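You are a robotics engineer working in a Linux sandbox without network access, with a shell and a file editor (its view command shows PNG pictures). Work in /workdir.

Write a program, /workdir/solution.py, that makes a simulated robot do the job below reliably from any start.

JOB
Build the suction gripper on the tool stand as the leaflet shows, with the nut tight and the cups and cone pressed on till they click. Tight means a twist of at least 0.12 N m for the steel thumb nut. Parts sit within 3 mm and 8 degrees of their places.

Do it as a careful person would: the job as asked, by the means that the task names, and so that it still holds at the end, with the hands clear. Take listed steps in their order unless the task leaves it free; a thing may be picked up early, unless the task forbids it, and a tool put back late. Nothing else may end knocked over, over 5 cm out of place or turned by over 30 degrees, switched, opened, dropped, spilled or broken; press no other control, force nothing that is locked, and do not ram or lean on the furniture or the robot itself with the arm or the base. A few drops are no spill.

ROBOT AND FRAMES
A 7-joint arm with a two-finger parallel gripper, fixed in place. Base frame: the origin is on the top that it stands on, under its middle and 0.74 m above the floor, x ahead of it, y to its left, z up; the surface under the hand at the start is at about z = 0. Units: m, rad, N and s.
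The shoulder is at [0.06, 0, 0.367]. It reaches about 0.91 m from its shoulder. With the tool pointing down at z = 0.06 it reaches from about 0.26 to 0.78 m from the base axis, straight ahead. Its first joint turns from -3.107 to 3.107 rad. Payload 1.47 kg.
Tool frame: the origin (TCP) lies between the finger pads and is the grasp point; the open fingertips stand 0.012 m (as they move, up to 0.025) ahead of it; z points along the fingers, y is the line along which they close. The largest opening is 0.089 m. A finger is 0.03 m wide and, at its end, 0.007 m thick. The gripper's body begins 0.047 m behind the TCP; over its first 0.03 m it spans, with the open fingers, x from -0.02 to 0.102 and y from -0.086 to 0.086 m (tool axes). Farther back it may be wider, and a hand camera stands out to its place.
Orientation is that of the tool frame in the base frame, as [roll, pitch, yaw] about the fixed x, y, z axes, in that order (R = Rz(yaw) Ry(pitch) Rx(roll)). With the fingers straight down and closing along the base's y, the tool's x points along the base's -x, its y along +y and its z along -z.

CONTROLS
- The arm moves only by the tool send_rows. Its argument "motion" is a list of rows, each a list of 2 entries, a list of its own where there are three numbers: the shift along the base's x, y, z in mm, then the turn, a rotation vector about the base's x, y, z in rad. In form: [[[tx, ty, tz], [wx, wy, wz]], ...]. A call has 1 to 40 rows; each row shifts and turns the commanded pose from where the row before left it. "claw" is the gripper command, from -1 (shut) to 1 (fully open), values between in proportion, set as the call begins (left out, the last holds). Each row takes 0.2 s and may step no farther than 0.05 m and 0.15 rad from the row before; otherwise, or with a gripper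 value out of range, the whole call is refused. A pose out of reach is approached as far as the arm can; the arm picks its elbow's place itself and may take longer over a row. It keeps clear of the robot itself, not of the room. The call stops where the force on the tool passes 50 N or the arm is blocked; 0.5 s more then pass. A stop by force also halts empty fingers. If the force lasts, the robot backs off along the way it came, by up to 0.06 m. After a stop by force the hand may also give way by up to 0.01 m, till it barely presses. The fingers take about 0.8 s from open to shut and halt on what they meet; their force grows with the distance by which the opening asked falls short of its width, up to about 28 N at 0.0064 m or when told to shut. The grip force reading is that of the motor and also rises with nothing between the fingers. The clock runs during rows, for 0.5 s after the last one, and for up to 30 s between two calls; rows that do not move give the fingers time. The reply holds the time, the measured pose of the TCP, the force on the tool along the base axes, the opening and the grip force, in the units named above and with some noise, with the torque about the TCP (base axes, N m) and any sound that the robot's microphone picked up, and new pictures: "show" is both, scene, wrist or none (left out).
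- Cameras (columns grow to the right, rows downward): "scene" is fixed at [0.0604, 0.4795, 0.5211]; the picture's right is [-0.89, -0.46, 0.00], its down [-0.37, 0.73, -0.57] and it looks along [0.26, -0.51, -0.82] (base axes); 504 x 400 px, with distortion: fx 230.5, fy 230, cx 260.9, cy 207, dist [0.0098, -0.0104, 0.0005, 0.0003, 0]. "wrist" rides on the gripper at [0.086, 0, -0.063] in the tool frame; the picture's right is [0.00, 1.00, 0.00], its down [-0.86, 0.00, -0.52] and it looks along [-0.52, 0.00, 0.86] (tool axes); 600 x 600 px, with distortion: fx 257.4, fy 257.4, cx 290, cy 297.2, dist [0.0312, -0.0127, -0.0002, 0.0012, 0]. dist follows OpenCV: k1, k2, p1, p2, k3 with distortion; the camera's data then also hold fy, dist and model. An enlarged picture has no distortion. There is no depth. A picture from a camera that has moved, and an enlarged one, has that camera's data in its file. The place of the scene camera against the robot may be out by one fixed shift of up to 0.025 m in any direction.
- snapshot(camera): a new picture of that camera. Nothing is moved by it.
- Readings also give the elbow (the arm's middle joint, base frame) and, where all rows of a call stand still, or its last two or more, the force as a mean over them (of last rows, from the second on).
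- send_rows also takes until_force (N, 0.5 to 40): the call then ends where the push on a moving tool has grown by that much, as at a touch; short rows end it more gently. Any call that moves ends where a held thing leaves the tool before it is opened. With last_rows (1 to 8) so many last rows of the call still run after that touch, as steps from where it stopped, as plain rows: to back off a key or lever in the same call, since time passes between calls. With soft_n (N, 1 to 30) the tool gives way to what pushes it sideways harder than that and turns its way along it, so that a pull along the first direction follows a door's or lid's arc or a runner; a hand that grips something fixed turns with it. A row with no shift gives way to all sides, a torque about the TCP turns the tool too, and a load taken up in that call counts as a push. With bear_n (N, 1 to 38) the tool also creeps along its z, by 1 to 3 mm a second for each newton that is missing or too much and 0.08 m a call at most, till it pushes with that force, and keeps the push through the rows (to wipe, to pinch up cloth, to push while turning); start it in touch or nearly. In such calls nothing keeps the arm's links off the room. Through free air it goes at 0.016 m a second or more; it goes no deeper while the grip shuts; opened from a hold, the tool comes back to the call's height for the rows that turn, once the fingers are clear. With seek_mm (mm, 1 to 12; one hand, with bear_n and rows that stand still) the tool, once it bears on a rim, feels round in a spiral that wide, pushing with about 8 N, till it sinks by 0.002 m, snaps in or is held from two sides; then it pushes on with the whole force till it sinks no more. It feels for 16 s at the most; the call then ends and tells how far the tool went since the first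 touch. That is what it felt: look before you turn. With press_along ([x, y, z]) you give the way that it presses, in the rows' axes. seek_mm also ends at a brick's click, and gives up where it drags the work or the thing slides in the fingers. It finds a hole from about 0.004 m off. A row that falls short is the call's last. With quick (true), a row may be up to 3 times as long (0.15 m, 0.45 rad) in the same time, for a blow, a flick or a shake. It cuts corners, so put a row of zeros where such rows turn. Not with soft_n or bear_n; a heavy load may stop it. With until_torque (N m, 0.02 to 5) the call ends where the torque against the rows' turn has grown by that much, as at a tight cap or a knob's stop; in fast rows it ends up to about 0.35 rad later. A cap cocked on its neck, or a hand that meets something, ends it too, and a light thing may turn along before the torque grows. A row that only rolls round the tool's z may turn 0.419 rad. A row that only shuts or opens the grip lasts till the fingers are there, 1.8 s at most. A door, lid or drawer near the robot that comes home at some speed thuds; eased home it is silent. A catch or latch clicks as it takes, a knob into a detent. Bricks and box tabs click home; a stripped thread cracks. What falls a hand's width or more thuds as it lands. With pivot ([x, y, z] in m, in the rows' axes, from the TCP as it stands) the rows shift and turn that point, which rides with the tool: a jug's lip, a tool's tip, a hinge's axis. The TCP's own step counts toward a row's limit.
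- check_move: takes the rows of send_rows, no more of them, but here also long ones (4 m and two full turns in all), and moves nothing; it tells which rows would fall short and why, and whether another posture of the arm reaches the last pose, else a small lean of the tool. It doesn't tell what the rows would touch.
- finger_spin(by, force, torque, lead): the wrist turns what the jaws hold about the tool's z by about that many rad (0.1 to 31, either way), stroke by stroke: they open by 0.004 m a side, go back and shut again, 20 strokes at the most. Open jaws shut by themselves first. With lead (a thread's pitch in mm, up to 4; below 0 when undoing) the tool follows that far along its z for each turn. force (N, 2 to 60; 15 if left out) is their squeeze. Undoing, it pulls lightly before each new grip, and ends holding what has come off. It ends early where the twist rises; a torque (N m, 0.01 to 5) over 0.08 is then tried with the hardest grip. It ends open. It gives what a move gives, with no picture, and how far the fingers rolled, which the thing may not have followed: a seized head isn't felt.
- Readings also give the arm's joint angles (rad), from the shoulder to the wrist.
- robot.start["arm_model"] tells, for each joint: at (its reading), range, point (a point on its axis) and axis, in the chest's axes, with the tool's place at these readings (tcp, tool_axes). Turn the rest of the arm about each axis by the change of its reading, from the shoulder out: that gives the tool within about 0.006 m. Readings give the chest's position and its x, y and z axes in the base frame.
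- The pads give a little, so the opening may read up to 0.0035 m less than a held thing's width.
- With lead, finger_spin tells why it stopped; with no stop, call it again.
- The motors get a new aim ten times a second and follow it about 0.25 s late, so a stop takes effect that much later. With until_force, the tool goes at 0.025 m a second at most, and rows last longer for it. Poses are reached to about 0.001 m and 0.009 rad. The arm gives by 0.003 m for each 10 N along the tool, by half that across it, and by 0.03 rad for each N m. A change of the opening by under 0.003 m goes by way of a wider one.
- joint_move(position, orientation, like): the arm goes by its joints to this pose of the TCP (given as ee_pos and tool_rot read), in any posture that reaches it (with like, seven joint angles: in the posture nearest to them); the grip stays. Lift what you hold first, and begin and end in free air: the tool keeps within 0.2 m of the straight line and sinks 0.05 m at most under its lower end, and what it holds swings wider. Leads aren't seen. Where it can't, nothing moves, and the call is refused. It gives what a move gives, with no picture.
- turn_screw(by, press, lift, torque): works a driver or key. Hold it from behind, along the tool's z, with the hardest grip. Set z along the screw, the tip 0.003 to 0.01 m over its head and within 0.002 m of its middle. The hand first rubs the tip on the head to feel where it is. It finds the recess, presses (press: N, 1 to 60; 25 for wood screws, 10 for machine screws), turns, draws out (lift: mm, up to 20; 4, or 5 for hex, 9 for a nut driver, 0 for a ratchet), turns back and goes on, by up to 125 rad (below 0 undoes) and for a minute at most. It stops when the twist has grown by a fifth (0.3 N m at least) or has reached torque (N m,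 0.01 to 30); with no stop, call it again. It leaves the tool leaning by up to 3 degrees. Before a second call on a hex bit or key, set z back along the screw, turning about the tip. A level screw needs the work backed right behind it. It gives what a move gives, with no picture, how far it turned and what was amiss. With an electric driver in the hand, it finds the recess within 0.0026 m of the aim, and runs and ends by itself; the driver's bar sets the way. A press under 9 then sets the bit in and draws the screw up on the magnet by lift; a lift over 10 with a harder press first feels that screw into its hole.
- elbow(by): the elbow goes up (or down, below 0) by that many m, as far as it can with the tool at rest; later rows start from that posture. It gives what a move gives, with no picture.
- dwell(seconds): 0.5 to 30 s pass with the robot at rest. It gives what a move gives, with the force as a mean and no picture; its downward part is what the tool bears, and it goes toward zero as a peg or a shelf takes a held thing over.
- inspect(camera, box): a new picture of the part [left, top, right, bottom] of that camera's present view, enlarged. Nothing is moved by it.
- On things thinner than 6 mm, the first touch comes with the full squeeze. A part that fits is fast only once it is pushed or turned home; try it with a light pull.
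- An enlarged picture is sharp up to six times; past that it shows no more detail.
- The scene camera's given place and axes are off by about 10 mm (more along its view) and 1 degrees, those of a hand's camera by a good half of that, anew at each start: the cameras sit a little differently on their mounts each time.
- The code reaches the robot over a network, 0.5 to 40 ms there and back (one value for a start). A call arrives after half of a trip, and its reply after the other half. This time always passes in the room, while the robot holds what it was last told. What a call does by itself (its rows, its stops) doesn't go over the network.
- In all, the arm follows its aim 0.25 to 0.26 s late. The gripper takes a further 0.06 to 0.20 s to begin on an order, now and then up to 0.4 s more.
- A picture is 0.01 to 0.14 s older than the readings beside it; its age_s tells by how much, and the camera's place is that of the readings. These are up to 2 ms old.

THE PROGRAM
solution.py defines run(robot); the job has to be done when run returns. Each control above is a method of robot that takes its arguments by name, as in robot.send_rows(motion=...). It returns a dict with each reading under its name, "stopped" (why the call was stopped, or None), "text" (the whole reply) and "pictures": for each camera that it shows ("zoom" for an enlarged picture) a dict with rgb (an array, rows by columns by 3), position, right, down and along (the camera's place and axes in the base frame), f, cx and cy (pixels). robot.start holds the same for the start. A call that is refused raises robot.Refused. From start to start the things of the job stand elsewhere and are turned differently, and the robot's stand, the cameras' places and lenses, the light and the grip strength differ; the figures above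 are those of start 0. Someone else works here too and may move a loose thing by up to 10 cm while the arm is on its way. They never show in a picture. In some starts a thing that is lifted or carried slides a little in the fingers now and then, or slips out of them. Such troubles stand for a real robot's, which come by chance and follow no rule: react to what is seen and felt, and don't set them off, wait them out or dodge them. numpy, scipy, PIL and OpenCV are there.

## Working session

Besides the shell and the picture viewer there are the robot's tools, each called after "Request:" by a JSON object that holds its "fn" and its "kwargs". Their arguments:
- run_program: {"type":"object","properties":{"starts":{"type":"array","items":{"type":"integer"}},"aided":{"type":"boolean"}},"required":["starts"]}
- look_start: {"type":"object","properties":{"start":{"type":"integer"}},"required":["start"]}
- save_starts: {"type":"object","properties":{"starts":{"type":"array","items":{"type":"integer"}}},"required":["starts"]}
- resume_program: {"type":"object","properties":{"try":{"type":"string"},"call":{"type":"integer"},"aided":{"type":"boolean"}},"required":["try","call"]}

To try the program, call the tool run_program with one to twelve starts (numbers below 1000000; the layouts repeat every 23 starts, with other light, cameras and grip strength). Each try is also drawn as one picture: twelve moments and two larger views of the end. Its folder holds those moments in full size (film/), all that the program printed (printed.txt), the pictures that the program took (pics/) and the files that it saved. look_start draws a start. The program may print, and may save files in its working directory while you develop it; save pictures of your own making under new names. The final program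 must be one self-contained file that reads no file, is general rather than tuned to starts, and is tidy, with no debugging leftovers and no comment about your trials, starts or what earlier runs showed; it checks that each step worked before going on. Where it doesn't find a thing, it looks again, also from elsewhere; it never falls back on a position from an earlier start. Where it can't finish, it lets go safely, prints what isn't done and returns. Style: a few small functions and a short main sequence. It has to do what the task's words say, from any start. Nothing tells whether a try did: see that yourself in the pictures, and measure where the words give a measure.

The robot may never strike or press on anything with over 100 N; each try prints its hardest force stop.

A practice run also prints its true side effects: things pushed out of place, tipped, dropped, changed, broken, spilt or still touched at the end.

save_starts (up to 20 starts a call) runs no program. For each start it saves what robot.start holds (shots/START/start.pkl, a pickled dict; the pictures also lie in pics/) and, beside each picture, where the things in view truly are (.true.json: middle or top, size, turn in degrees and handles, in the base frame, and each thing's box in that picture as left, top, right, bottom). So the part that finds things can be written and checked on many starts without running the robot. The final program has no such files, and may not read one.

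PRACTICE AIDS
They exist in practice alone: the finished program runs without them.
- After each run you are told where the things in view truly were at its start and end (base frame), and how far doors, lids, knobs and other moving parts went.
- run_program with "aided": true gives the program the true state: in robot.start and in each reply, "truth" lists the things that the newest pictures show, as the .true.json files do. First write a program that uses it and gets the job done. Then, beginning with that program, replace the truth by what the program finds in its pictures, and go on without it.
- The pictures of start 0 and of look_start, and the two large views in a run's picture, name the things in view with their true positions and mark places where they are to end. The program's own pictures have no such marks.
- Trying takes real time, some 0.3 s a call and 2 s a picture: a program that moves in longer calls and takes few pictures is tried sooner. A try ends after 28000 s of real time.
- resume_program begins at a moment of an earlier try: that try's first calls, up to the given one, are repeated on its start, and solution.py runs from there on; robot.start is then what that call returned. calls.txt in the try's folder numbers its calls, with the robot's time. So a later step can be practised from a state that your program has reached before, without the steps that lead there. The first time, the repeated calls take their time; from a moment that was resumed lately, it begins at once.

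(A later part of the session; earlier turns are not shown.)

```bash
cd /workdir && cat src/2_vision.py
```

```text
# ---------------------------------------------------------------- pictures

def blur(image, sigma):
    return cv2.GaussianBlur(np.float32(image), (0, 0), sigma)


def ramp(value, zero, one):
    return np.clip((value - zero) / (one - zero), 0, 1)


def sample(image, uv):
    """The image at a two-dimensional array of pixel places."""
    return cv2.remap(image, np.float32(uv), None, cv2.INTER_LINEAR, borderMode=cv2.BORDER_REPLICATE)


def largest_patch(share):
    _, labels, stats, _ = cv2.connectedComponentsWithStats(cv2.morphologyEx(np.uint8(share > 0.7), cv2.MORPH_OPEN, None))
    return np.float32(labels == 1 + stats[1:, cv2.CC_STAT_AREA].argmax())


def white_balance(rgb):
    """Gains that give the table's pale green mat its usual colour."""
    r, g, b = blur(rgb, 2).transpose(2, 0, 1)
    green = 2 * g - r - b
    pale = (g > 90) & (green < 45) & (abs(r - b) < 25)
    mat = pale & (green > np.percentile(green[pale], 97) - 9)
    r, g, b = (np.median(c[mat]) for c in (r, g, b))
    return np.float32([(g - 15) / r, 1, (g - 8) / b])


class View:
    """A picture without distortion, with its camera, its colour classes and the pixels that can be trusted."""

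    def __init__(self, picture, gains, tool, mount):
        self.f, self.centre = picture["f"], np.array([picture["cx"], picture["cy"]]) - 0.5
        self.tool, self.mount = tool, mount
        self.rgb = np.float16(blur(picture["rgb"] * gains, 0.8).clip(0, 255))
        self.lab = cv2.cvtColor(np.float32(self.rgb) / 255, cv2.COLOR_RGB2Lab) * np.float32([1, 2, 2])
        self.hand = []
        self.hide([])

    @property
    @lru_cache(maxsize=2)
    def colours(self):
        rgb = blur(self.rgb, 0.8)
        g = rgb[..., 1]
        r, b, lit = rgb[..., 0] - g, rgb[..., 2] - g, ramp(g, -25, 75)
        c = {"green": ramp(r, -26, -36) * ramp(b, 6, -2), "blue": ramp(b / lit, 12, 22) * ramp(r / lit, 0, -10),
             "brass": ramp(b, -12, -22) * ramp(r, -12, -4), "red": ramp(r, 14, 28) * ramp(b + r / 2, -4, 6)}
        plain = 1 - np.max(list(c.values()), axis=0)
        c["mat"] = plain * ramp(r + b, -9, -15) * ramp(abs(r - b + 7), 20, 14)
        c["grey"] = plain - c["mat"]
        level = np.median(g[c["mat"] >= min(0.9, c["mat"].max())])
        c["dark"], c["light"] = c["grey"] * ramp(g / level, 0.8, 0.65), c["grey"] * ramp(g / level, 0.45, 0.6)
        c["steel"] = plain
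        return c

    @property
    def T(self):
        return self.tool @ self.mount

    def pixels(self, points):
        C = apply(inv(self.T), points)
        return C[..., :2] / C[..., 2:].clip(0.01) * self.f + self.centre

    def scale(self, point):
        """Pixels per metre there."""
        return self.f / max(apply(inv(self.T), point)[2], 0.01)

    def hide(self, solids):
        """Trusts all but the border and what these convex solids cover."""
        clear = np.zeros(self.rgb.shape[:2], np.float32)
        clear[3:-3, 3:-3] = 1
        for points in solids:
            points = points[apply(inv(self.T), points)[:, 2] > 0.01]
            if len(points):
                cv2.fillConvexPoly(clear, cv2.convexHull(np.int32(self.pixels(points))), 0)
        self.clear = clear
        self.evidence.cache_clear()

    def shows(self, points):
        return self.at(self.clear, points) > 0.5

    def at(self, image, points):
        """The image's values at these points; 0 beyond its border."""
        u, v = np.int32((self.pixels(points) + 1).clip(0, np.array(image.shape[::-1]) + 1).round()).T
        return np.pad(image, 1)[v, u]

    @lru_cache(maxsize=6)
    def evidence(self, shrink):
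        """At a smaller size: layers for a nearby edge in each of 8 directions, then one for each colour (in %)."""
        def small(image):
            return cv2.resize(image, None, fx=1 / shrink, fy=1 / shrink, interpolation=cv2.INTER_AREA)
        gy, gx = np.gradient(small(self.lab), axis=(0, 1))
        xx, yy, xy = (gx * gx).sum(2), (gy * gy).sum(2), (gx * gy).sum(2)
        strength, angle = (xx + yy) / (xx + yy + 12), np.arctan2(2 * xy, xx - yy) / 2
        edges = (blur(cv2.dilate(strength * np.cos(angle - k * np.pi / 8) ** 8, np.ones((3, 3))), 0.8) for k in range(8))
        clear = small(self.clear) > 0.9
        return np.array([np.uint8(np.where(clear, 100 * layer + 0.5, 30))
                         for layer in itertools.chain(edges, map(small, self.colours.values()))])

    def outline(self, shape, T, count):
        """A shape's edges here: points, their pixels, outward normals and inner colours."""
        points, tangents, colours = shape.outline(inv(self.T) @ T, count)
        uv = self.pixels(apply(T, points))
        along = self.pixels(apply(T, points + tangents * MM)) - uv
        return apply(T, points), uv, along[:, ::-1] * [1, -1] / (norm(along, axis=1)[:, None] + 1e-9), colours

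    def nearest_edges(self, uv, normals, reach):
        """How many pixels along each normal the likeliest edge lies, and how clear it is (0 to 1)."""
        steps = np.arange(-int(2.5 * reach) - 2, int(2.5 * reach) + 3)
        line, side = uv[:, None] + normals[:, None] * steps[:, None], normals[:, None, ::-1] * [1, -1]
        left, middle, right = (sample(self.lab, line + k * side) for k in (-1, 0, 1))
        profile = (left + middle + right) / 3
        slope = norm(profile[:, 2:] - profile[:, :-2], axis=2)
        a, b, c, steps = slope[:, :-2], slope[:, 1:-1], slope[:, 2:], steps[2:-2]
        clarity = ((b >= a) & (b > c)) * b ** 2 / (b ** 2 + 3 * ((right - left)[:, 2:-2] ** 2).sum(2) + 9)
        best = np.arange(len(uv)), (clarity * b / (b + 8) * np.exp(-0.5 * (steps / reach) ** 2)).argmax(1)
        a, b, c = a[best], b[best], c[best]
        return steps[best[1]] + np.clip(0.5 * (a - c) / (a - 2 * b + c - 1e-9), -0.5, 0.5), clarity[best]


# ---------------------------------------------------------------- finding things

FREE = 20, 20, 5, 20, 20, 20


def misfit(view, thing, reach):
    """For each edge point: the point, the way across the line of sight to the edge seen, how far, a weight."""
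    points, uv, normals, _ = view.outline(thing.shape, thing.T, 200 + 25 * len(thing.shape.pieces))
    scale = view.scale(thing.middle)
    reach = max(1.2, reach * scale)
    offset, clarity = view.nearest_edges(uv, normals, reach)
    C = apply(inv(view.T), points)
    ways = np.c_[normals, -(normals * C[:, :2]).sum(1) / C[:, 2]] @ view.T[:3, :3].T
    weight = clarity * view.shows(points) / (1 + (offset / (0.7 * reach)) ** 2)
    return points, ways, offset * C[:, 2] / view.f, weight


def refine(views, thing, slack, axes=np.eye(3), reach=2 * MM):
    """Moves a thing's outline onto the edges seen.

    slack tells how far it may be off along (mm) and about (degrees) the given axes.
    """
    thing, moved = Thing(thing.kind, thing.T), np.zeros(6)
    slack = np.array(slack) * np.repeat([MM, np.pi / 180], 3)
    for reach in np.geomspace(reach, 0.3 * MM, 7):
        H, g = np.eye(6), -moved
        for view in views:
            points, ways, error, weight = misfit(view, thing, reach)
            J = np.c_[ways @ axes, np.cross(points - thing.middle, ways) @ axes] * slack
            weight = weight / (0.8 * MM) ** 2
            H, g = H + J.T @ (J * weight[:, None]), g + J.T @ (weight * error)
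        step = np.linalg.solve(H, g)
        moved += step
        shift, turn = (step * slack).reshape(2, 3) @ axes.T
        thing.T = pose(thing.middle + shift, turn) @ pose(-thing.middle) @ thing.T
    thing.score, thing.length = agreement(views, thing)
    return thing


def calibrate(views, stand, finger_view):
    """Finds how the camera truly sits on the tool, from views of the stand and one of the open fingers."""
    fingers = Thing("open fingers", finger_view.tool)
    for reach in np.geomspace(8 * MM, 0.3 * MM, 30):
        H, g = np.diag([0.3] * 3 + [0.003] * 3 + [0.3] * 3 + [0.003]), np.zeros(10)
        for view, thing in [(view, stand) for view in views] + [(finger_view, fingers)] * bool(reach < 2.5 * MM):
            points, ways, error, weight = misfit(view, thing, reach)
            own, free = ways @ view.T[:3, :3], (1, 1, 0, 1) if thing is stand else (0, 0, 1, 0)
            J = np.c_[-own, np.cross(own, apply(inv(view.T), points)),
                      np.c_[ways, np.cross(points - thing.middle, ways)[:, 2]] * free]
            H, g = H + J.T @ (J * weight[:, None]), g + J.T @ (weight * error)
        step = np.linalg.solve(H, g)
        stand.T, fingers.T = pose([*step[6:8], 0]) @ stand.T @ turned(Z, step[9]), raised(fingers.T, step[8])
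        for view in [*views, finger_view]:
            view.mount = view.mount @ pose(step[:3], step[3:6])
    return finger_view.mount


def agreement(views, thing):
    """How well edges and colours bear the thing out, from 0 to 1, and about how long the edges in view are."""
    edges, colour, seen, length = [], [], [], 0.0
    for view in views:
        points, uv, normals, colours = view.outline(thing.shape, thing.T, 300)
        scale, shown = view.scale(thing.middle), view.shows(points)
        reach = 0.8 + scale * max(0.3 * MM, thing.shape.radius / 150)
        offset, clarity = view.nearest_edges(uv, normals, reach)
        edges += list((clarity * np.exp(-0.5 * (offset / reach) ** 2))[shown])
        seen.append(shown.mean())
        length += shown.sum() * np.median(norm(np.diff(points, axis=0), axis=1))
        for name in set(colours) - {"rim", "steel"}:
            inside = sample(view.colours[name], (uv - normals * (2 * reach + MM * scale))[None])[0]
            colour += list(inside[shown & (colours == name)])
    return np.mean(edges or [0]) * np.mean(colour or [0.8]) ** 0.5 * ramp(max(seen), 0.1, 0.6), length


def match(views, shape, T, places, tolerance):
    """A rough score of the shape at T, shifted to each of the places."""
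    edges, colour = [], []
    for view in views:
        points, _, normals, colours = view.outline(shape, T, 70 + 8 * len(shape.pieces))
        shrink = int(np.clip(round(view.scale(points[0]) * tolerance / 1.6), 1, 10))
        layers, names = view.evidence(shrink), list(view.colours)
        uv = np.float32((view.pixels(points + places[:, None]) + 0.5) / shrink)
        painted = ~np.isin(colours, ("rim", "steel"))
        directions = np.int32((np.arctan2(normals[:, 1], normals[:, 0]) * 8 / np.pi).round()) % 8
        paints = np.int32([8 + names.index(name) for name in colours[painted]])
        for found, layer, where in ((edges, directions, uv), (colour, paints, (uv - 2.5 * normals)[:, painted])):
            where = np.int32(where).clip(0, np.array(layers.shape[:0:-1]) - 1)
            found.append(layers[layer, where[..., 1], where[..., 0]] / np.float32(100))
    colour = np.hstack(colour)
    return np.hstack(edges).mean(1) * (colour.mean(1) if colour.size else 0.8) ** 0.5


def guesses(views, kind, rests, places, tolerance):
    """The best rough poses of a kind of thing among places that lie close together, for each way it can rest."""
    shape, centre = SHAPES[kind], places.mean(0)
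    for rest in rests:
        folds = shape.folds if abs(rest[2, 2]) > 0.99 else 1
        yaws = np.arange(0, 2 * np.pi / folds, 2.5 * tolerance / shape.radius) if folds else [0.0]
        poses = [shape.resting(turned(Z, yaw) @ rest) for yaw in yaws]
        scores = np.array([match(views, shape, pose(centre) @ T, places - centre, tolerance) for T in poses])
        for _ in range(4):
            i, j = np.unravel_index(scores.argmax(), scores.shape)
            if scores[i, j] > 0.33:
                yield Thing(kind, pose(places[j]) @ poses[i], scores[i, j])
            scores[:, norm((places - places[j])[:, :2], axis=1) < shape.radius] = 0


def find(views, kind, centre, radius, ground, propped=False):
    """Likely things of a kind within a disc; ground() keeps the places worth trying and gives them their height."""
    shape = SHAPES[kind]
    rests, tolerance = (shape.leans, shape.radius / 9) if propped else (shape.rests, max(1.6 * MM, shape.radius / 22))
    places = ground(grid(centre, radius, 1.4 * tolerance))
    for view in views:
        size = int(shape.radius * view.scale(centre)) // 2 * 2 + 1
        share = cv2.blur(np.float32(view.colours[shape.colour] * view.clear), (size, size))
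        places = places[view.at(share, places + min(shape.middle[2], 0.015) * Z) > 0.25]
    group = np.unique(((places - centre)[:, :2] / (0.3 * views[0].T[2, 3])).round() @ [1, 1000], return_inverse=True)[1]
    rough = [guess for k in set(group) for guess in guesses(views, kind, rests, places[group == k], tolerance)]
    rough = [a for a in rough
             if not any(norm(a.middle - b.middle) < shape.radius and a.score < 0.75 * b.score for b in rough)]
    slack = FREE if propped else (20, 20, 3, 2, 2, 20) if len(views) > 1 else (20, 20, 0.5, 0, 0, 20)
    return best_first(refine(views, guess, slack, reach=1.2 * tolerance) for guess in best_first(rough)[:14])


def find_in_fingers(view, expected):
    """Where a held part is, allowing that it may have slid or swivelled between the pads."""
    axes, roll, rough = view.tool[:3, :3], 3 if expected.kind == "cup" else 0.3, []
    shifts = np.array(list(itertools.product((-1.5, 0, 1.5), [0], range(-3, 13)))) * MM @ axes.T
    for pitch in np.linspace(-0.4, 0.4, 11):
        T = pose(expected.middle, axes[:, 1] * pitch) @ pose(-expected.middle) @ expected.T
        scores = match([view], expected.shape, T, shifts, 0.9 * MM)
        rough.append(Thing(expected.kind, pose(shifts[scores.argmax()]) @ T, scores.max()))
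    firm = refine([view], expected, (2, 1, 0.3, roll, 0.3, 2), axes)
    slid = max((refine([view], guess, (2, 1, 8, roll, 10, 2), axes, 1.5 * MM) for guess in [firm, *best_first(rough)[:7]]),
               key=lambda thing: thing.score * thing.length ** 0.25)
    seen = firm if firm.score > 0.86 * slid.score and norm(firm.middle - expected.middle) < 1.4 * MM else slid
    note("    held", expected, "firm", off(firm, expected, axes), "slid", off(slid, expected, axes), "SLID" * (seen is slid), "true", off(None, expected, axes))  #D
    return seen


def settled(views, thing):
    """Sets a part on the ground if it nearly rests on it or is sunk in it. A lying sleeve's top is its nearer end."""
    shape, T = thing.shape, thing.T
    if thing.kind == "sleeve" and thing.lean > 1.2 and T[:3, 2] @ thing.middle > 0:
        T = T @ pose(2 * shape.middle, X * np.pi)
    ups = [(T @ turned(Z, yaw))[:3, :3] @ rest[2, :3] for rest in shape.rests
           for yaw in np.radians(range(0, 360, 180 if shape.folds == 2 else 1))]
    turn, bottom = min((swing(up, Z) for up in ups), key=norm), apply(T, shape.corners)[:, 2].min()
    level = 0.01 * (bottom > 0.005)
    if bottom > -0.0025 and (norm(turn) > 0.07 or abs(bottom - level) > 0.0025):
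        return replace(thing, T=T)
    T = pose([*thing.middle[:2], level]) @ shape.resting(pose(turn=turn) @ T)
    return refine(views, Thing(thing.kind, T), (5, 5, 0, 0, 0, 5), reach=MM)


def best_first(things):
    return sorted(things, key=lambda thing: -thing.score)


def overlap(a, b):
    """Whether two finds claim the same room."""
    distance = norm(a.middle - b.middle)
    if distance > a.shape.radius + b.shape.radius:
        return False
    return distance < 0.013 or any(p.shape.holds(apply(inv(p.T), q.skin), -MM).mean() > 0.2 for p, q in ((a, b), (b, a)))


def merit(thing):
    """Among rival finds, one that explains more edges or stands upright is the likelier."""
    return thing.score * thing.length ** 0.25 * (1.1 if thing.lean < 0.3 else 1)


def distinct(things):
    kept = []
    for thing in sorted(things, key=merit, reverse=True):
        if not any(overlap(thing, other) for other in kept):
            kept.append(thing)
    return kept
```

```bash
cd /workdir && cat src/3_arm.py src/4_table.py
```

```text
# ---------------------------------------------------------------- the arm

SHOULDER = np.array([0.06, 0, 0.367])
FLANGE = -0.247 * Z
OPEN = 0.0886
STILL = [[0, 0, 0], [0, 0, 0]]


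def bearing(point):
    return np.arctan2(point[1], point[0] - SHOULDER[0])


def span(points):
    return norm((points - SHOULDER)[..., :2], axis=-1)


def tool_pose(heading, reach, height, sideways=0.0, outwards=0.0, spin=0.0):
    """A pose in the arm's own terms. Without tilt and spin, the tool points down with its camera on the far side."""
    return (pose([*SHOULDER[:2], height], Z * heading) @ pose(X * reach, [sideways, -outwards, 0])
            @ turned(Z, spin) @ turned(X, np.pi))


def posture(T):
    """The arguments of tool_pose for T."""
    heading = bearing(T[:3, 3])
    local = turned(Z, -heading) @ T
    tilt = swing(-Z, local[:3, 2])
    x = (pose(turn=-tilt) @ local)[:3, 0]
    return np.array([heading, span(T[:3, 3]), T[2, 3], tilt[0], -tilt[1], np.arctan2(x[1], x[0])])


def forearm(T, behind=0.17):
    """Points along the forearm for this pose of the tool; None if out of reach or the elbow is too far behind."""
    flange = apply(T, FLANGE)
    side = turned(Z, bearing(flange))[:3, 1]
    across = np.cross(side, T[:3, 2])
    wrist = flange + 0.076 * across / norm(across)
    distance = norm(wrist - SHOULDER)
    if not 0.14 < distance < 0.635 or span(flange) < 0.2:
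        return None
    way, along = (wrist - SHOULDER) / distance, (distance ** 2 + 0.298 ** 2 - 0.351 ** 2) / (2 * distance)
    elbow = way * along + np.cross(way, side) * np.sqrt(0.298 ** 2 - along ** 2)
    return np.linspace(wrist, SHOULDER + elbow, 8) if elbow @ np.cross(Z, side) < behind else None


def fingertip(width):
    """How far the fingertips stand ahead of the TCP."""
    return np.sqrt(0.055 ** 2 - ((width - 0.018) / 2) ** 2) - 0.0298


def hand_boxes(width):
    """The fingers, then the gripper's body and camera, as ranges along the tool's axes."""
    a, tip = width / 2 / MM, fingertip(width) / MM
    finger = [((-x, x), (a, a + y), (tip - far, tip - near))
              for x, y, near, far in ((15.5, 7, 0, 39), (8, 13, 8, 50), (13, 17, 39, 58), (9, 32, 50, 68), (12, 53, 62, 90))]
    body = [((-29, 29), (-54, 54), (-77, -45)), ((-57, 42), (-55, 55), (-150, -77)), ((-50, 50), (-50, 50), (-310, -150)),
            ((70, 114), (-19, 19), (-102, -57)), ((42, 90), (-15, 15), (-130, -82))]
    return np.array(finger + [(x, (-y[1], -y[0]), z) for x, y, z in finger] + body) * MM


def hand_solids(T, width):
    return apply(T, hand_boxes(width)[:, [0, 1, 2], list(itertools.product((0, 1), repeat=3))])


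def hand_in_view(T, width):
    return [*hand_solids(T, width)[:10], apply(T, block((0, 150, -3), (30, 150, -60)))]


def lowest(T, width):
    return hand_solids(T, width)[..., 2].min()


class Clutter:
    """Things to keep clear of."""

    def __init__(self, things):
        self.points = np.vstack([thing.skin for thing in things])
        self.tree = cKDTree(self.points)

    def distance(self, points, most=0.03):
        return self.tree.query(points, distance_upper_bound=most)[0].clip(0, most)

    def gap(self, T, width, held=None):
        """The room left around hand, forearm and held part; below 0 where the pose is impossible."""
        arm = forearm(T)
        if arm is None or arm[0, 2] < 0.075:
            return -1.0
        points, boxes = apply(inv(T), self.points), hand_boxes(width)
        points = points[(abs(points - [0.03, 0, -0.14]) < [0.115, 0.125, 0.195]).all(1)][:, None]
        gaps = [norm(np.maximum(boxes[..., 0] - points, points - boxes[..., 1]).clip(0), axis=2).min(initial=0.03),
                self.distance(arm, 0.1).min() - 0.065]
        return min(gaps + ([self.distance(apply(T, held.skin)).min()] if held else []))


class Arm:
    """The robot's calls, with the pose last asked for (aim), the part in the fingers (held) and where one fell (lost)."""

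    def __init__(self, robot):
        self.robot, self.reply, self.held, self.lost = robot, robot.start, None, None
        self.aim, self.zero, self.clicks = self.T, np.zeros(3), 0

    @property
    def T(self):
        return pose(self.reply["ee_pos"], Rotation.from_euler("xyz", self.reply["tool_rot"]).as_rotvec())

    @property
    def width(self):
        return float(np.clip(self.reply["grip_width"], 0, OPEN))

    @property
    def force(self):
        return np.array(self.reply.get("mean force", self.reply["wrist_force"])) - self.zero

    def ask(self, control, **arguments):
        try:
            return getattr(self.robot, control)(**arguments)
        except self.robot.Refused as refusal:
            raise Trouble(f"{control} was refused: {refusal}") from refusal

    def call(self, control, **arguments):
        self.reply = self.ask(control, **arguments)
        self.aim = self.T
        sounds = " ".join(line for line in self.reply["text"].splitlines() if line.startswith("heard"))
        self.clicks += "snap" in sounds or "click" in sounds
        if sounds or self.reply["stopped"]: note("   !", control, self.reply["clock"], self.reply["ee_pos"], self.force, sounds, self.reply["stopped"])  #D
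        if self.held and self.width < 0.007:
            self.held, self.lost = None, self.T[:3, 3]
            raise Trouble("the part slipped out of the fingers")
        return self.reply["stopped"]

    def rows(self, path, step, turn):
        rows = []
        for A, B in zip([self.aim, *path], path):
            shift, rotation = B[:3, 3] - A[:3, 3], turn_between(A, B)
            n = int(max(norm(shift) / step, norm(rotation) / turn)) + 1
            rows += [[(shift / MM / n).tolist(), (rotation / n).tolist()]] * n
        return rows

    def can_follow(self, path):
        try:
            sparse = path[::-(len(path) // 36 + 1)][::-1]
            text = self.ask("check_move", motion=self.rows(sparse, 1, 3))["text"]
        except Trouble:
            return False
        if "would fall short" in text: note("   unreachable", posture(path[-1]), text[:300].replace("\n", " | "))  #D
        return "would fall short" not in text

    def move(self, *path, step=0.045, rest=1, **options):
        rows = self.rows(path, step, 0.14) + [STILL] * rest
        for first in range(0, len(rows), 40):
            stop = self.call("send_rows", motion=rows[first:first + 40], **options)
            if stop:
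                raise Trouble(f"the arm was stopped: {stop}")
        if norm((self.T - path[-1])[:3, 3]) > 0.015 or norm(turn_between(self.T, path[-1])) > 0.1:
            raise Trouble("the arm fell short of its aim")
        self.aim = path[-1]

    def settle(self, T, within=0.5 * MM):
        """Goes to a nearby pose and corrects what the joints leave over."""
        self.move(T, step=0.01)
        for _ in range(5):
            shift, rotation = (T - self.T)[:3, 3], turn_between(self.T, T)
            if norm(shift * [1, 1, 0.6]) < within and norm(rotation) < 0.009:
                break
            self.aim = placed(pose(turn=-0.6 * rotation) @ T, T[:3, 3] - 0.7 * shift)
            self.move(T)

    def tare(self):
        self.move(self.aim, rest=6)
        self.zero = self.zero + self.force
        note("    tare", self.zero)  #D

    def set_fingers(self, width):
        self.move(self.aim, rest=4, claw=float(np.clip(2 * width / OPEN - 1, -1, 1)))

    def let_go(self):
        self.held = None
        self.set_fingers(self.width + 0.009)

    def route(self, goal, width, clutter, floor):
        """A way round the shoulder to the goal, rising over what is in between, or None. Parts go straight and low."""
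        if clutter.gap(goal, width, self.held) < 0.003:
            return None
        start, end = posture(self.aim), posture(goal)
        roll = self.reply["joint angles"][6]
        start[5] = wrap(start[5] + roll) - roll
        stations = np.linspace(start, end, int(max(abs(end - start) / [0.06, 0.035, 0.035, 0.1, 0.1, 0.12])) + 2)
        if self.held:
            line = np.linspace(self.aim[:3, 3], goal[:3, 3], len(stations))
            stations[:, 0], stations[:, 1] = bearing(line.T), np.maximum(span(line), stations[:, 1].clip(0, 0.28))
            stations[1:-1, 2] = min(start[2], end[2])
        for station in stations:
            while not self.is_free(tool_pose(*station), width, clutter, floor):
                station[2] += 0.015
                if station[2] > 0.65:
                    return None
        heights = np.max([np.pad(stations[:, 2], 2, "edge")[k:k + len(stations)] for k in range(5)], axis=0)
        stations[:, 2] = np.minimum(np.maximum.accumulate(heights), np.maximum.accumulate(heights[::-1])[::-1])
        descent = [raised(goal, h) for h in np.arange(0, stations[-1, 2] - end[2] + MM, 0.03)]
        if min(clutter.gap(T, width, self.held) for T in descent) < 0.003:
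            return None
        return [tool_pose(*station) for station in stations] + [goal]

    def is_free(self, T, width, clutter, floor):
        bottom = min(lowest(T, width), apply(T, self.held.skin)[:, 2].min() if self.held else 1)
        return bottom > floor and clutter.gap(T, width, self.held) > 0.02

    @property
    def sway(self):
        """How far the elbow has wandered from over the line to the hand."""
        side = turned(Z, bearing(apply(self.aim, FLANGE)))[:3, 1]
        return abs((self.reply["elbow"] - SHOULDER) @ side)

    def travel(self, path, **options):
        """Follows a path and keeps the elbow up, checking it more often where it stands behind the shoulder."""
        leg_length = 5 if any(forearm(T, 0.09) is None for T in path) else 24
        for leg in np.array_split(path, len(path) // leg_length + 1):
            self.move(*leg, step=0.022 if self.held else 0.045, **options)
            if self.sway > 0.07 and self.aim[2, 2] < -0.8:
                self.call("elbow", by=0.2)
                note("   elbow", self.sway, self.reply["joint angles"])  #D

    def unfold(self, heading):
        """Takes the arm high over the table, with its elbow up and room to roll the hand both ways."""
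        self.move(raised(self.aim, max(0.0, 0.45 - self.aim[2, 3])))
        T = tool_pose(heading, 0.36, 0.6, outwards=0.25)
        self.call("joint_move", position=T[:3, 3].tolist(), like=[heading, 0, 0, 1.3, 0, 1.6, 0],
                  orientation=Rotation.from_matrix(T[:3, :3]).as_euler("xyz").tolist())


# ---------------------------------------------------------------- what is where

FIXTURES = {"stand": (0.055, 0.055), "board": (0.107, 0.048), "rest": (0.086, 0.025)}  # half sizes of their tops
COUNTS = {"cross": 1, "adapter": 1, "manifold": 1, "bridge": 4, "cup": 4, "sleeve": 4, "cone": 1, "nut": 1}


class Table:
    """Looks with the hand camera and keeps the places of the mat, the fixtures and the loose parts."""

    def __init__(self, arm):
        self.arm, self.wanted = arm, dict(COUNTS)
        self.fixed, self.parts = {"robot": Thing("robot", np.eye(4))}, []
        picture = arm.reply["pictures"]["wrist"]
        axes = Rotation.from_matrix(np.c_[picture["right"], picture["down"], picture["along"]])
        self.gains, self.mat = white_balance(picture["rgb"]), None
        self.lens = View(picture, self.gains, np.eye(4), inv(arm.T) @ pose(picture["position"], axes.as_rotvec()))

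    def clutter(self, *ignored, extra=()):
        return Clutter([t for t in [*self.fixed.values(), *self.parts, *extra] if t not in ignored])

    def on_mat(self, places, margin):
        return (places[..., :2] @ self.mat[:, :2].T + self.mat[:, 2]).max(-1) < -margin

    def ground(self, places):
        """The places that are on the mat, raised to the top of a fixture where there is one."""
        places = places[self.on_mat(places, -0.01)]
        for kind in FIXTURES.keys() & self.fixed.keys():
            places[(abs(apply(inv(self.fixed[kind].T), places)[:, :2]) < FIXTURES[kind]).all(1), 2] = 0.01
        return places

    def go(self, goal, width=None, then=()):
        """Travels to the goal if it, and the poses to follow, can be reached."""
        arm = self.arm
        if abs(arm.reply["joint angles"][2]) > 1.6 or arm.sway > 0.22:
            note("   UNFOLD", arm.sway, arm.reply["joint angles"])  #D
            arm.unfold(bearing(arm.T[:3, 3]))
        floor = 0.085 if self.wanted["cross"] else 0.045
        path = arm.route(goal, arm.width if width is None else width, self.clutter(), floor)
        if path is None or not arm.can_follow([*path, *then]):
            return False
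        arm.travel(path, **({} if width is None else {"claw": min(1.0, 2 * width / OPEN - 1)}))
        return True

    def picture(self, target, radius):
        """An enlarged view of the surroundings of a point."""
        point = apply(inv(self.arm.T), target)
        size = self.lens.clear.shape[0]
        half = int(np.clip(radius * self.lens.scale(point), size / 12, size / 2))
        u, v = (int(c) for c in self.lens.pixels(point).clip(half, size - half))
        reply = self.arm.ask("inspect", camera="wrist", box=[u - half, v - half, u + half, v + half])
        view = View(reply["pictures"]["zoom"], self.gains, self.arm.T, self.lens.mount)
        view.hand = hand_in_view(self.arm.T, self.arm.width)
        keep(view, reply, self)  #D
        return self.masked(view, "robot", "leaflet", "build")

    def masked(self, view, *kinds, extra=()):
        view.hide(view.hand + [s for kind in kinds if kind in self.fixed for s in self.fixed[kind].solids] + list(extra))
        return view

    def look(self, target, radius, distance, spin=0.0, slant=0.5, lean=0.0):
        """A view of the target from the wished-for side, or from the nearest that the arm can take."""
        changes = itertools.product((0, 0.05, 0.12), (0, 0.35, -0.35, 0.7, -0.7), (0, 0.25, -0.25, 0.5, -0.5, 0.75),
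                                    (0, 0.5, -0.5, np.sign(spin) * 2.2 - spin))
        poses, eye = [], self.lens.T[:3, 3]
        for farther, sideways, outwards, turn in sorted(changes, key=lambda c: np.abs(c) @ [8, 2, 1, 1]):
            T = tool_pose(bearing(target), 0, 0, sideways, lean + outwards, spin + turn)
            ray = np.array([-np.sin(slant), 0, np.cos(slant)]) * (distance + farther)
            poses.append(placed(T, target - T[:3, :3] @ (eye + ray)))
        screens = ["robot", "leaflet zone"] + ["build"] * bool(target[2] < 0.05)
        for kinds, T in itertools.product((screens, screens[:2]), poses):
            if forearm(T) is not None and self.in_sight(apply(T, eye), target, kinds) and self.go(T, OPEN):
                return self.picture(target, radius)
        raise Trouble("no place to look from")

    def in_sight(self, eye, target, kinds):
        line, screens = np.linspace(eye, target, 40), [self.fixed[kind] for kind in kinds if kind in self.fixed]
        return not any(t.shape.holds(apply(inv(t.T), line), -0.012).any() for t in screens)

    def overview(self):
        """Finds the mat and the leaflet from high above."""
        heading, cells, seen, views = bearing(self.arm.T[:3, 3]), grid(SHOULDER, 1.15, 0.01), 0, []
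        for turn in (0, 0, -0.4, 0.4):
            self.arm.unfold(heading + turn)
            views.append(self.picture(self.arm.T[:3, 3] * [1, 1, 0], 2))
            seen = np.maximum(seen, views[-1].at(largest_patch(views[-1].colours["mat"] * views[-1].clear), cells))
            corners = cv2.boxPoints(cv2.minAreaRect(np.float32(cells[seen > 0, :2])))
            self.mat, heading = ConvexHull(corners).equations, bearing(corners.mean(0))
            found = find(views[-1:], "leaflet", np.r_[corners.mean(0), 0], 0.7, lambda p: p[self.on_mat(p, 0.07)])
            found = best_first(refine(views, leaflet, (20, 20, 2, 0, 0, 10), reach=0.015) for leaflet in found)
            note("overview", corners.ravel().round(2), found[:3])  #D
            if len(views) > 1 and found and found[0].score > 0.5:
                x, y, offset = max(self.mat, key=lambda edge: edge[:2] @ found[0].T[:2, 0])
                self.fixed.update({"leaflet": found[0], "leaflet zone": Thing("leaflet zone", found[0].T),
                                   "wall": Thing("wall", turned(Z, np.arctan2(y, x)) @ pose(X * (0.02 - offset)))})
                return
        raise Trouble("the leaflet was not found")

    def sweep(self, spin):
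        """Views that cover the mat."""
        cells = self.ground(grid(SHOULDER, 0.95, 0.03))
        cells, views = cells[Clutter([self.fixed["robot"], self.fixed["leaflet zone"]]).distance(cells, 0.1) > 0.065], []
        behind = (apply(inv(self.fixed["leaflet"].T), cells)[:, 0] > 0.1) & (span(cells) > 0.4)
        cells = cells[~behind & (abs(bearing(cells.T)) < 2.5)]
        while len(cells):
            near = cells[norm(cells - cells[bearing(cells.T).argmin()], axis=1) < 0.16]
            target = max(near, key=lambda cell: (norm(cells - cell, axis=1) < 0.16).sum())
            cells = cells[norm(cells - target, axis=1) > 0.16]
            with suppress(Trouble):
                views.append((target, self.look(target, 0.2, 0.46, spin, 0.25, -0.2 * (span(target) < 0.35))))
                cells = cells[views[-1][1].at(cv2.erode(views[-1][1].clear, np.ones((81, 81))), cells) < 0.5]
        return views

    def search(self, views, kinds, propped=False):
        def unclaimed(places):
            for part in self.parts:
                places = places[(norm((places - part.middle)[:, :2], axis=1) > part.shape.radius) | (part.kind not in kinds)]
            return self.ground(places)
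        found = (find([view], kind, target, 0.3, unclaimed if propped else self.ground, propped)
                 for target, view in views for kind in kinds)
        return [thing for thing in itertools.chain(*found) if thing.score > 0.42]

    def calibrate(self, stand):
        """Measures the stand's place and, with it, the camera's mount."""
        self.fixed["stand"] = stand
        views = [self.look(stand.middle, 0.09, distance, spin, slant) for distance, spin, slant in
                 ((0.4, -1.7, 0.1), (0.22, -1.7, 0.5), (0.2, 0, 0.5), (0.22, 1.7, 0.5), (0.4, 1.7, 0.1))]
        finger_view = self.picture(self.arm.T[:3, 3], 0.075)
        finger_view.hide([])
        mount = calibrate(views, stand, finger_view)
        note("calibrated", stand, (mount - self.lens.mount)[:3, 3] / MM, turn_between(self.lens.mount, mount) / MM, [agreement([v], stand)[0].round(2) for v in views])  #D
        if min(agreement([view], stand)[0] for view in views) < 0.4:
            del self.fixed["stand"]
            raise Trouble("the tool stand was not found")
        self.lens.mount = mount

    def survey(self, spin=0.0):
        """Finds everything on the mat anew."""
        views = self.sweep(spin)
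        if "stand" not in self.fixed:
            stands = best_first(self.search(views, ["stand"]))
            if not stands:
                raise Trouble("the tool stand was not found")
            self.calibrate(Thing("stand", raised(stands[0].T, -stands[0].T[2, 3])))
        for _, view in views:
            view.mount = self.lens.mount
            self.masked(view, "robot", "leaflet", "build", extra=self.fixed["stand"].solids[1:3])
        for kind in ("board", "rest"):
            self.fixed.pop(kind, None)
            self.fixed.update({kind: thing for thing in distinct(self.search(views, [kind]))[:1]})
        self.parts = distinct(self.search(views, self.kinds()))
        note("survey", len(views), list(self.fixed.values())[3:], "\n   ", {k: " ".join("%.2f%s" % (p.score, "/%d" % np.degrees(p.lean) * int(p.lean > .1)) for p in best_first(self.loose(k))) for k in COUNTS})  #D
        for part in best_first(self.parts)[::-1]:
            rivals, count = best_first(self.loose(part.kind)), self.wanted[part.kind]
            if part in rivals and len(rivals) > count:
                self.parts.remove(part)
                if part.score > 0.75 * rivals[count - 1].score:
                    self.study(part.middle)
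        self.add(self.search(views, self.missing(), propped=True), 0.55)

    def look_around(self, place):
        """Adds the parts that have newly turned up round a place, looking from more sides while one is missing."""
        views = []
        for spin in (0, 1.5, -1.5):
            if not views or self.missing():
                views.append((place, self.look(place * [1, 1, 0], 0.2, 0.4, spin, 0.25 + abs(spin) / 4)))
                self.add(self.search(views[-1:], self.kinds()), 0.6)
        self.add(self.search(views, self.missing(), propped=True) + self.search(views, self.missing()), 0.45)

    def add(self, found, least):
        """Takes in new finds: clear ones always, fainter ones down to that score if such a part is missing."""
        for part in distinct(found):
            rivals = [other.kind for other in self.parts if overlap(part, other)]
            is_missed = part.kind in self.missing() and part.kind not in rivals
            if part.score > (least if is_missed else 1 if rivals else 0.7):
                self.parts.append(part)
                note("  turned up", part)  #D

    def missing(self):
        return [kind for kind, count in self.wanted.items() if len(self.loose(kind)) < count]

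    def kinds(self):
        return [kind for kind, count in self.wanted.items() if count]

    def loose(self, kind):
        return [part for part in self.parts if part.kind == kind]

    def study(self, target, radius=0.045):
        """Looks closely from two sides and renews what is known of the parts within that distance."""
        def near(part):
            return norm((part.middle - target)[:2]) < radius
        size = radius + max([0.025] + [0.7 * part.shape.radius for part in self.parts if near(part)])
        found, others = [], [part for part in self.parts if not near(part)]
        with suppress(Trouble):
            views = [self.look(target, size, max(0.22, 2.5 * size), spin) for spin in self.sides()]
            found = [thing for kind in self.kinds() for thing in find(views, kind, target, radius + 0.012, self.ground)]
            found += [refine(views, refine(views, part, FREE, reach=5 * MM), FREE) for part in self.parts if near(part)]
            found = [settled(views, thing) for thing in found if thing.score > 0.45]
            note("  study", target, best_first(found)[:7])  #D
        found = distinct(thing for thing in found if thing.score > 0.45)
        found = [a for a in found if not any(overlap(a, b) and b.shape.radius > 1.5 * a.shape.radius for b in others)]
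        self.parts = found + [a for a in others if not any(overlap(a, b) for b in found)]
        note("     ->", found)  #D
        return found

    def sides(self):
        return (0.9, -0.9) if posture(self.arm.aim)[5] > 0 else (-0.9, 0.9)

    def refresh(self, part):
        """The part as a close look shows it now, or None if it has gone from its place."""
        found = [other for other in self.study(part.middle) if other.kind == part.kind]
        if not found:
            self.look_around(part.middle)
        return min(found, key=lambda other: norm(other.middle - part.middle), default=None)

    def locate(self, kind, near):
        """A loose part of that kind, freshly seen."""
        for spin in (None, None, None, 0.8, None, -0.8, None):
            if spin is not None and not self.loose(kind):
                self.survey(spin)
            part = min(self.loose(kind), key=lambda part: part.lean + norm(part.middle - near), default=None)
            part = part and self.refresh(part)
            if part:
                return part
        raise Trouble(f"no {kind} was found")
```

```bash
cd /workdir && cat src/5_handle.py
```

```text
# ---------------------------------------------------------------- picking up and putting down

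ALL_ROUND = range(0, 360, 10)
# Width, the directions (degrees) in which the fingers may close, height of the spot gripped, and how far the
# fingertips pass it (mm). The first grip of each kind is the one to fit it with.
GRIPS = {
    "adapter": [(50, ALL_ROUND, 15, 9)],
    "cross": [(62, range(45, 360, 90), 7, 4.5)],
    "manifold": [(56, [a for a in ALL_ROUND if 20 <= a % 90 <= 70], 9, 6), (56, ALL_ROUND, 9, 4), (56, ALL_ROUND, 4, 4)],
    "nut": [(24, ALL_ROUND, 10, 5), (24, ALL_ROUND, 6, 2.5)],
    "bridge": [(12, (90, 270), 21, 6), (12, (90, 270), 16, 4), (42, (0, 180), 20, 4), (42, (0, 180), 16, 4)],
    "sleeve": [(16, ALL_ROUND, 20, 8)],
    "cup": [(27, ALL_ROUND, 23, 11), (26, ALL_ROUND, 17, 4)],
    "cone": [(16, ALL_ROUND, 11.5, 7.5)],
}


@dataclass
class Grasp:
    """A pose of the tool at a part, the way to leave it by, and how the part is to lean when put down."""
    cost: float
    T: np.ndarray
    width: float
    way: np.ndarray = None
    ending: np.ndarray = None

    @property
    def opening(self):
        return self.width + 0.011

    def away(self, distance):
        return pose(self.way * distance) @ self.T


def awkwardness(T):
    *_, sideways, outwards, spin = posture(T)
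    if abs(spin) + abs(sideways) > 2.6 or forearm(T) is None:
        return np.inf
    return 2 * np.hypot(sideways, outwards) + abs(sideways) + 0.15 * abs(spin)


def grasps(part, for_fitting):
    """Ways to take hold of a part, the easiest first."""
    found = []
    for width, turns, height, depth in GRIPS[part.kind][:1 if for_fitting else None]:
        spot = apply(part.T, Z * height * MM)
        for turn, pitch in itertools.product(turns, (0,) if for_fitting else (0, 15, 30, 40, 50, 60, -15, -30)):
            y = (part.T @ turned(Z, np.radians(turn)))[:3, 0]
            if abs(y[2]) > 0.3:
                continue
            T, z = pose(spot), (y * y[2] - Z) / norm(y * y[2] - Z)
            T[:3, :3] = np.c_[np.cross(y, z), y, z]
            T = T @ turned(Y, np.radians(pitch)) @ pose(-Z * fingertip(width * MM))
            cost = awkwardness(T) + 8 * abs(y[2])
            for aside, past in itertools.product((0, 4, -4, 8, -8, 11, -11, 13, -13)[:5 if for_fitting else 9], {depth, 2.5}):
                if cost < np.inf:
                    found.append(Grasp(cost + 0.06 * abs(aside) + 0.1 * (depth - past),
                                       T @ pose([aside * MM, 0, past * MM]), width * MM))
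    return sorted(found, key=lambda grasp: grasp.cost)


def free_way(grasp, part, clutter, room):
    """A direction in which the open hand can come to this grasp, and leave with the part; or None."""
    if lowest(grasp.T, grasp.width) < 0.0018 or clutter.gap(grasp.T, grasp.opening) < room:
        return None
    if Clutter([part]).gap(grasp.T, grasp.opening) < MM:
        return None
    held = Thing(part.kind, inv(grasp.T) @ part.T)
    for way in (Z, -grasp.T[:3, 2]):
        if all(clutter.gap(pose(way * d) @ grasp.T, grasp.opening, held) >= room for d in (0.015, 0.03, 0.045, 0.06)):
            return way
    return None


def righted(part, grasp, lean):
    """The part's pose after turning it about the line between the pads till it leans only that much."""
    y = grasp.T[:3, 1]
    sense = np.cross(part.T[:3, 2], Z) @ y if part.lean < 2.6 else 0.2 - grasp.T[2, 0]
    T = pose(turn=y * np.sign(sense) * (part.lean - lean)) @ part.T
    return T if lean else pose(turn=swing(T[:3, 2], Z)) @ T


def fall(held, T, width):
    """From how high the held part, leaning as at T, must be let go to keep the hand off the table."""
    return max(0.0004, 0.002 - lowest(held.shape.resting(T) @ inv(held.T), width))


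def relocations(part):
    """Grasps from which a part can be put down again, with how it then leans; the gentlest to upright first."""
    leans = (0, np.pi / 2, 1.9) if part.kind == "bridge" else (0, 0.15, 0.3, np.pi / 2, 1.9)
    leans = [lean for lean in leans if lean <= part.lean] + [part.lean] * bool(part.lean > 0.3)
    found, facing = [], (turned(Z, -bearing(part.middle)) @ part.T)[0, 2] < -0.9
    for grasp, lean in itertools.product(grasps(part, False), leans):
        T, held = righted(part, grasp, lean), Thing(part.kind, inv(grasp.T) @ part.T)
        tilt, height = norm(swing(-Z, (T @ inv(held.T))[:3, 2])), fall(held, T, grasp.width)
        if tilt < 1.1 and height < 0.008:
            left_to_do = np.interp(lean, (0, 0.3, np.pi / 2, np.pi), (0, 2, 10 if facing else 6, 20))
            found.append(replace(grasp, cost=grasp.cost + 2 * tilt + 500 * height + left_to_do, ending=T))
    return sorted(found, key=lambda grasp: grasp.cost)


class Hands:
    """Picks loose parts up, and sets them down elsewhere where they cannot be used as they lie."""

    def __init__(self, arm, table):
        self.arm, self.table, self.failed = arm, table, []

    def options(self, part, candidates, extra=()):
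        """Those of the grasps that leave room for the hand, the roomy ones first."""
        clutter = self.table.clutter(part, extra=extra)
        trials = itertools.product(candidates, (0.004, 0.001))
        for grasp, room in sorted(trials, key=lambda trial: trial[0].cost - 1000 * trial[1]):
            if grasp.way is None:
                grasp.way = free_way(grasp, part, clutter, room)
                if grasp.way is not None:
                    yield grasp

    def pick(self, part, options):
        """Takes the part by the first grasp that the arm can reach. Returns that grasp, or None."""
        for grasp in options:
            if not any(norm((T - grasp.T)[:3, 3]) < 0.02 and norm(turn_between(T, grasp.T)) < 0.15 for T in self.failed):
                self.failed.append(grasp.T)
                if self.table.go(grasp.away(0.06), grasp.opening, [grasp.T]):
                    self.grip(part, grasp)
                    self.failed.clear()
                    self.arm.move(grasp.away(0.06), step=0.015)
                    return grasp
        return None

    def grip(self, part, grasp):
        arm, table = self.arm, self.table
        view = table.picture(part.middle, 1.2 * part.shape.radius)
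        view.hand = view.hand[:10]
        table.masked(view, "robot", *["build"] * bool(part.middle[2] < 0.05))
        in_view = ramp(view.shows(part.skin).mean(), 0.3, 0.9)
        seen = refine([view], part, (2, 2, 0, 0, 0, 2)) if in_view else part
        note("  grip", part, seen, posture(grasp.T), grasp.way, apply(inv(grasp.T), part.middle), truth(part.kind, part.middle))  #D
        if seen.score < 0.55 * part.score * in_view or norm(seen.middle - part.middle) > 0.004:
            raise Trouble(f"the {part.kind} is no longer where it was")
        grasp.T, part.T = seen.T @ inv(part.T) @ grasp.T, seen.T
        arm.settle(grasp.away(0.022), MM)
        arm.move(grasp.away(0.001), step=0.005, until_force=6)
        arm.settle(grasp.T, 0.7 * MM)
        arm.set_fingers(0)
        if abs(arm.width - grasp.width) > 0.004:
            arm.set_fingers(max(grasp.opening, arm.width + 0.009))
            arm.move(grasp.away(0.06), step=0.015)
            raise Trouble(f"the fingers missed the {part.kind}")
        held = Thing(part.kind, inv(arm.T) @ part.T, part.score)
        arm.held = Thing(part.kind, pose(-Y * held.middle[1]) @ held.T, part.score)
        table.parts.remove(part)

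    def free_spots(self, near):
        """Empty places in easy reach, those first that also leave room for a slanting hand."""
        table, clutter = self.table, self.table.clutter()
        spots = grid(SHOULDER, 0.62, 0.02)
        spots = spots[table.on_mat(spots, 0.07) & (span(spots) > 0.3)]
        from_stand = norm(spots - table.fixed["stand"].T[:3, 3], axis=1)
        room = clutter.distance(spots + 0.01 * Z, 0.09)
        slant = 0.5 * Z - 0.87 * (spots - SHOULDER) * [1, 1, 0] / span(spots)[:, None]
        hand_room = np.min([clutter.distance(spots + d * slant, 0.09) for d in (0.1, 0.15, 0.2, 0.3)], axis=0)
        cost = 0.05 * norm(spots - near, axis=1) + 0.1 * from_stand + 0.2 * abs(span(spots) - 0.52) - room - hand_room
        spots = spots[[k for k in np.argsort(cost) if room[k] > 0.045 and from_stand[k] > 0.16]]
        while len(spots):
            yield spots[0]
            spots = spots[norm(spots - spots[0], axis=1) > 0.07]

    def landings(self, held, T, spots, width):
        """Poses of the tool that set the held part down on one of the spots, leaning as at T.

        A lying part is turned with its top towards the robot, from where it can be stood up next.
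        """
        T, clutter = raised(held.shape.resting(T), fall(held, T, width)), self.table.clutter()
        x = (T @ inv(held.T))[:3, 0]
        poses = {spin: turned(Z, spin - np.arctan2(x[1], x[0])) @ T for spin in np.linspace(-2, 2, 13)}
        spins = sorted(poses, key=lambda spin: 0.2 * abs(spin) + poses[spin][0, 2])
        for spot, spin in itertools.product(spots, spins):
            part = Thing(held.kind, pose(spot, Z * bearing(spot)) @ poses[spin])
            grasp = Grasp(0, part.T @ inv(held.T), width)
            if awkwardness(grasp.T) < np.inf and clutter.distance(part.skin).min() > 0.015:
                grasp.way = free_way(grasp, part, clutter, 0.005)
                if grasp.way is not None:
                    yield grasp

    def put_down(self, T, spots):
        """Sets the held part down, leaning as at T, on the first spot that proves free. Returns it there."""
        arm, table, held = self.arm, self.table, self.arm.held
        for spot in spots:
            landings = self.landings(held, T, [spot], arm.width)
            landing = next((way for way in landings if table.go(way.away(0.05), then=[way.T])), None)
            if landing:
                note("  put down", Thing(held.kind, landing.T @ held.T), posture(landing.T), fall(held, T, arm.width))  #D
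                if self.lower(landing):
                    arm.let_go()
                    table.parts.append(Thing(held.kind, landing.T @ held.T))
                arm.move(landing.away(0.06), step=0.015)
                if not arm.held:
                    return table.parts[-1]
        raise Trouble(f"there is no room to put the {held.kind} down")

    def lower(self, landing):
        """Tells whether the held part came down to the table without meeting anything before."""
        with suppress(Trouble):
            self.arm.move(landing.away(0.012), step=0.005, until_force=4)
            self.arm.settle(landing.away(0.009), MM)
            self.arm.move(landing.T, step=0.002, until_force=4)
            self.arm.settle(landing.T, 0.6 * MM)
        return self.arm.T[2, 3] < landing.T[2, 3] + 0.008 or not self.arm.held

    def relocate(self, part):
        """Moves a part to a free place, more upright if that can be done. Returns it there, or None."""
        def can_land(grasp):
            return any(self.landings(Thing(part.kind, inv(grasp.T) @ part.T), grasp.ending, spots, grasp.width))
        spots = list(itertools.islice(self.free_spots(part.middle), 6))
        grasp = self.pick(part, filter(can_land, self.options(part, relocations(part))))
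        return grasp and self.put_down(grasp.ending, spots)

    def fetch(self, kind):
        """Ends with an upright part of that kind held from straight above."""
        near = self.table.fixed["stand"].middle
        for _ in range(8):
            part = self.table.locate(kind, near)
            if part.lean < 0.25 and self.pick(part, self.options(part, grasps(part, True))):
                return
            near = self.make_way(part).middle
        raise Trouble(f"the {kind} could not be brought upright")

    def retake(self, part):
        """Lifts a part that sits badly off the build."""
        clutter = self.table.clutter()
        self.table.parts.append(part)
        options = (Grasp(0, grasp.T, grasp.width, Z) for grasp in grasps(part, True))
        if not self.pick(part, (grasp for grasp in options if clutter.gap(grasp.T, grasp.opening) > MM)):
            raise Trouble(f"the {part.kind} sits badly and cannot be gripped")

    def make_way(self, part):
        """Relocates the part or, failing that, a neighbour that may be in the way."""
        for other in sorted(self.table.parts, key=lambda p: norm(p.middle - part.middle))[:4]:
            if norm(other.middle - part.middle) < 0.15:
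                for fresh in [part] if other is part else self.table.study(other.middle, 0.015):
                    moved = self.relocate(fresh)
                    if moved:
                        return moved if other is part else part
        self.failed.clear()
        raise Trouble(f"the {part.kind} cannot be reached")
```

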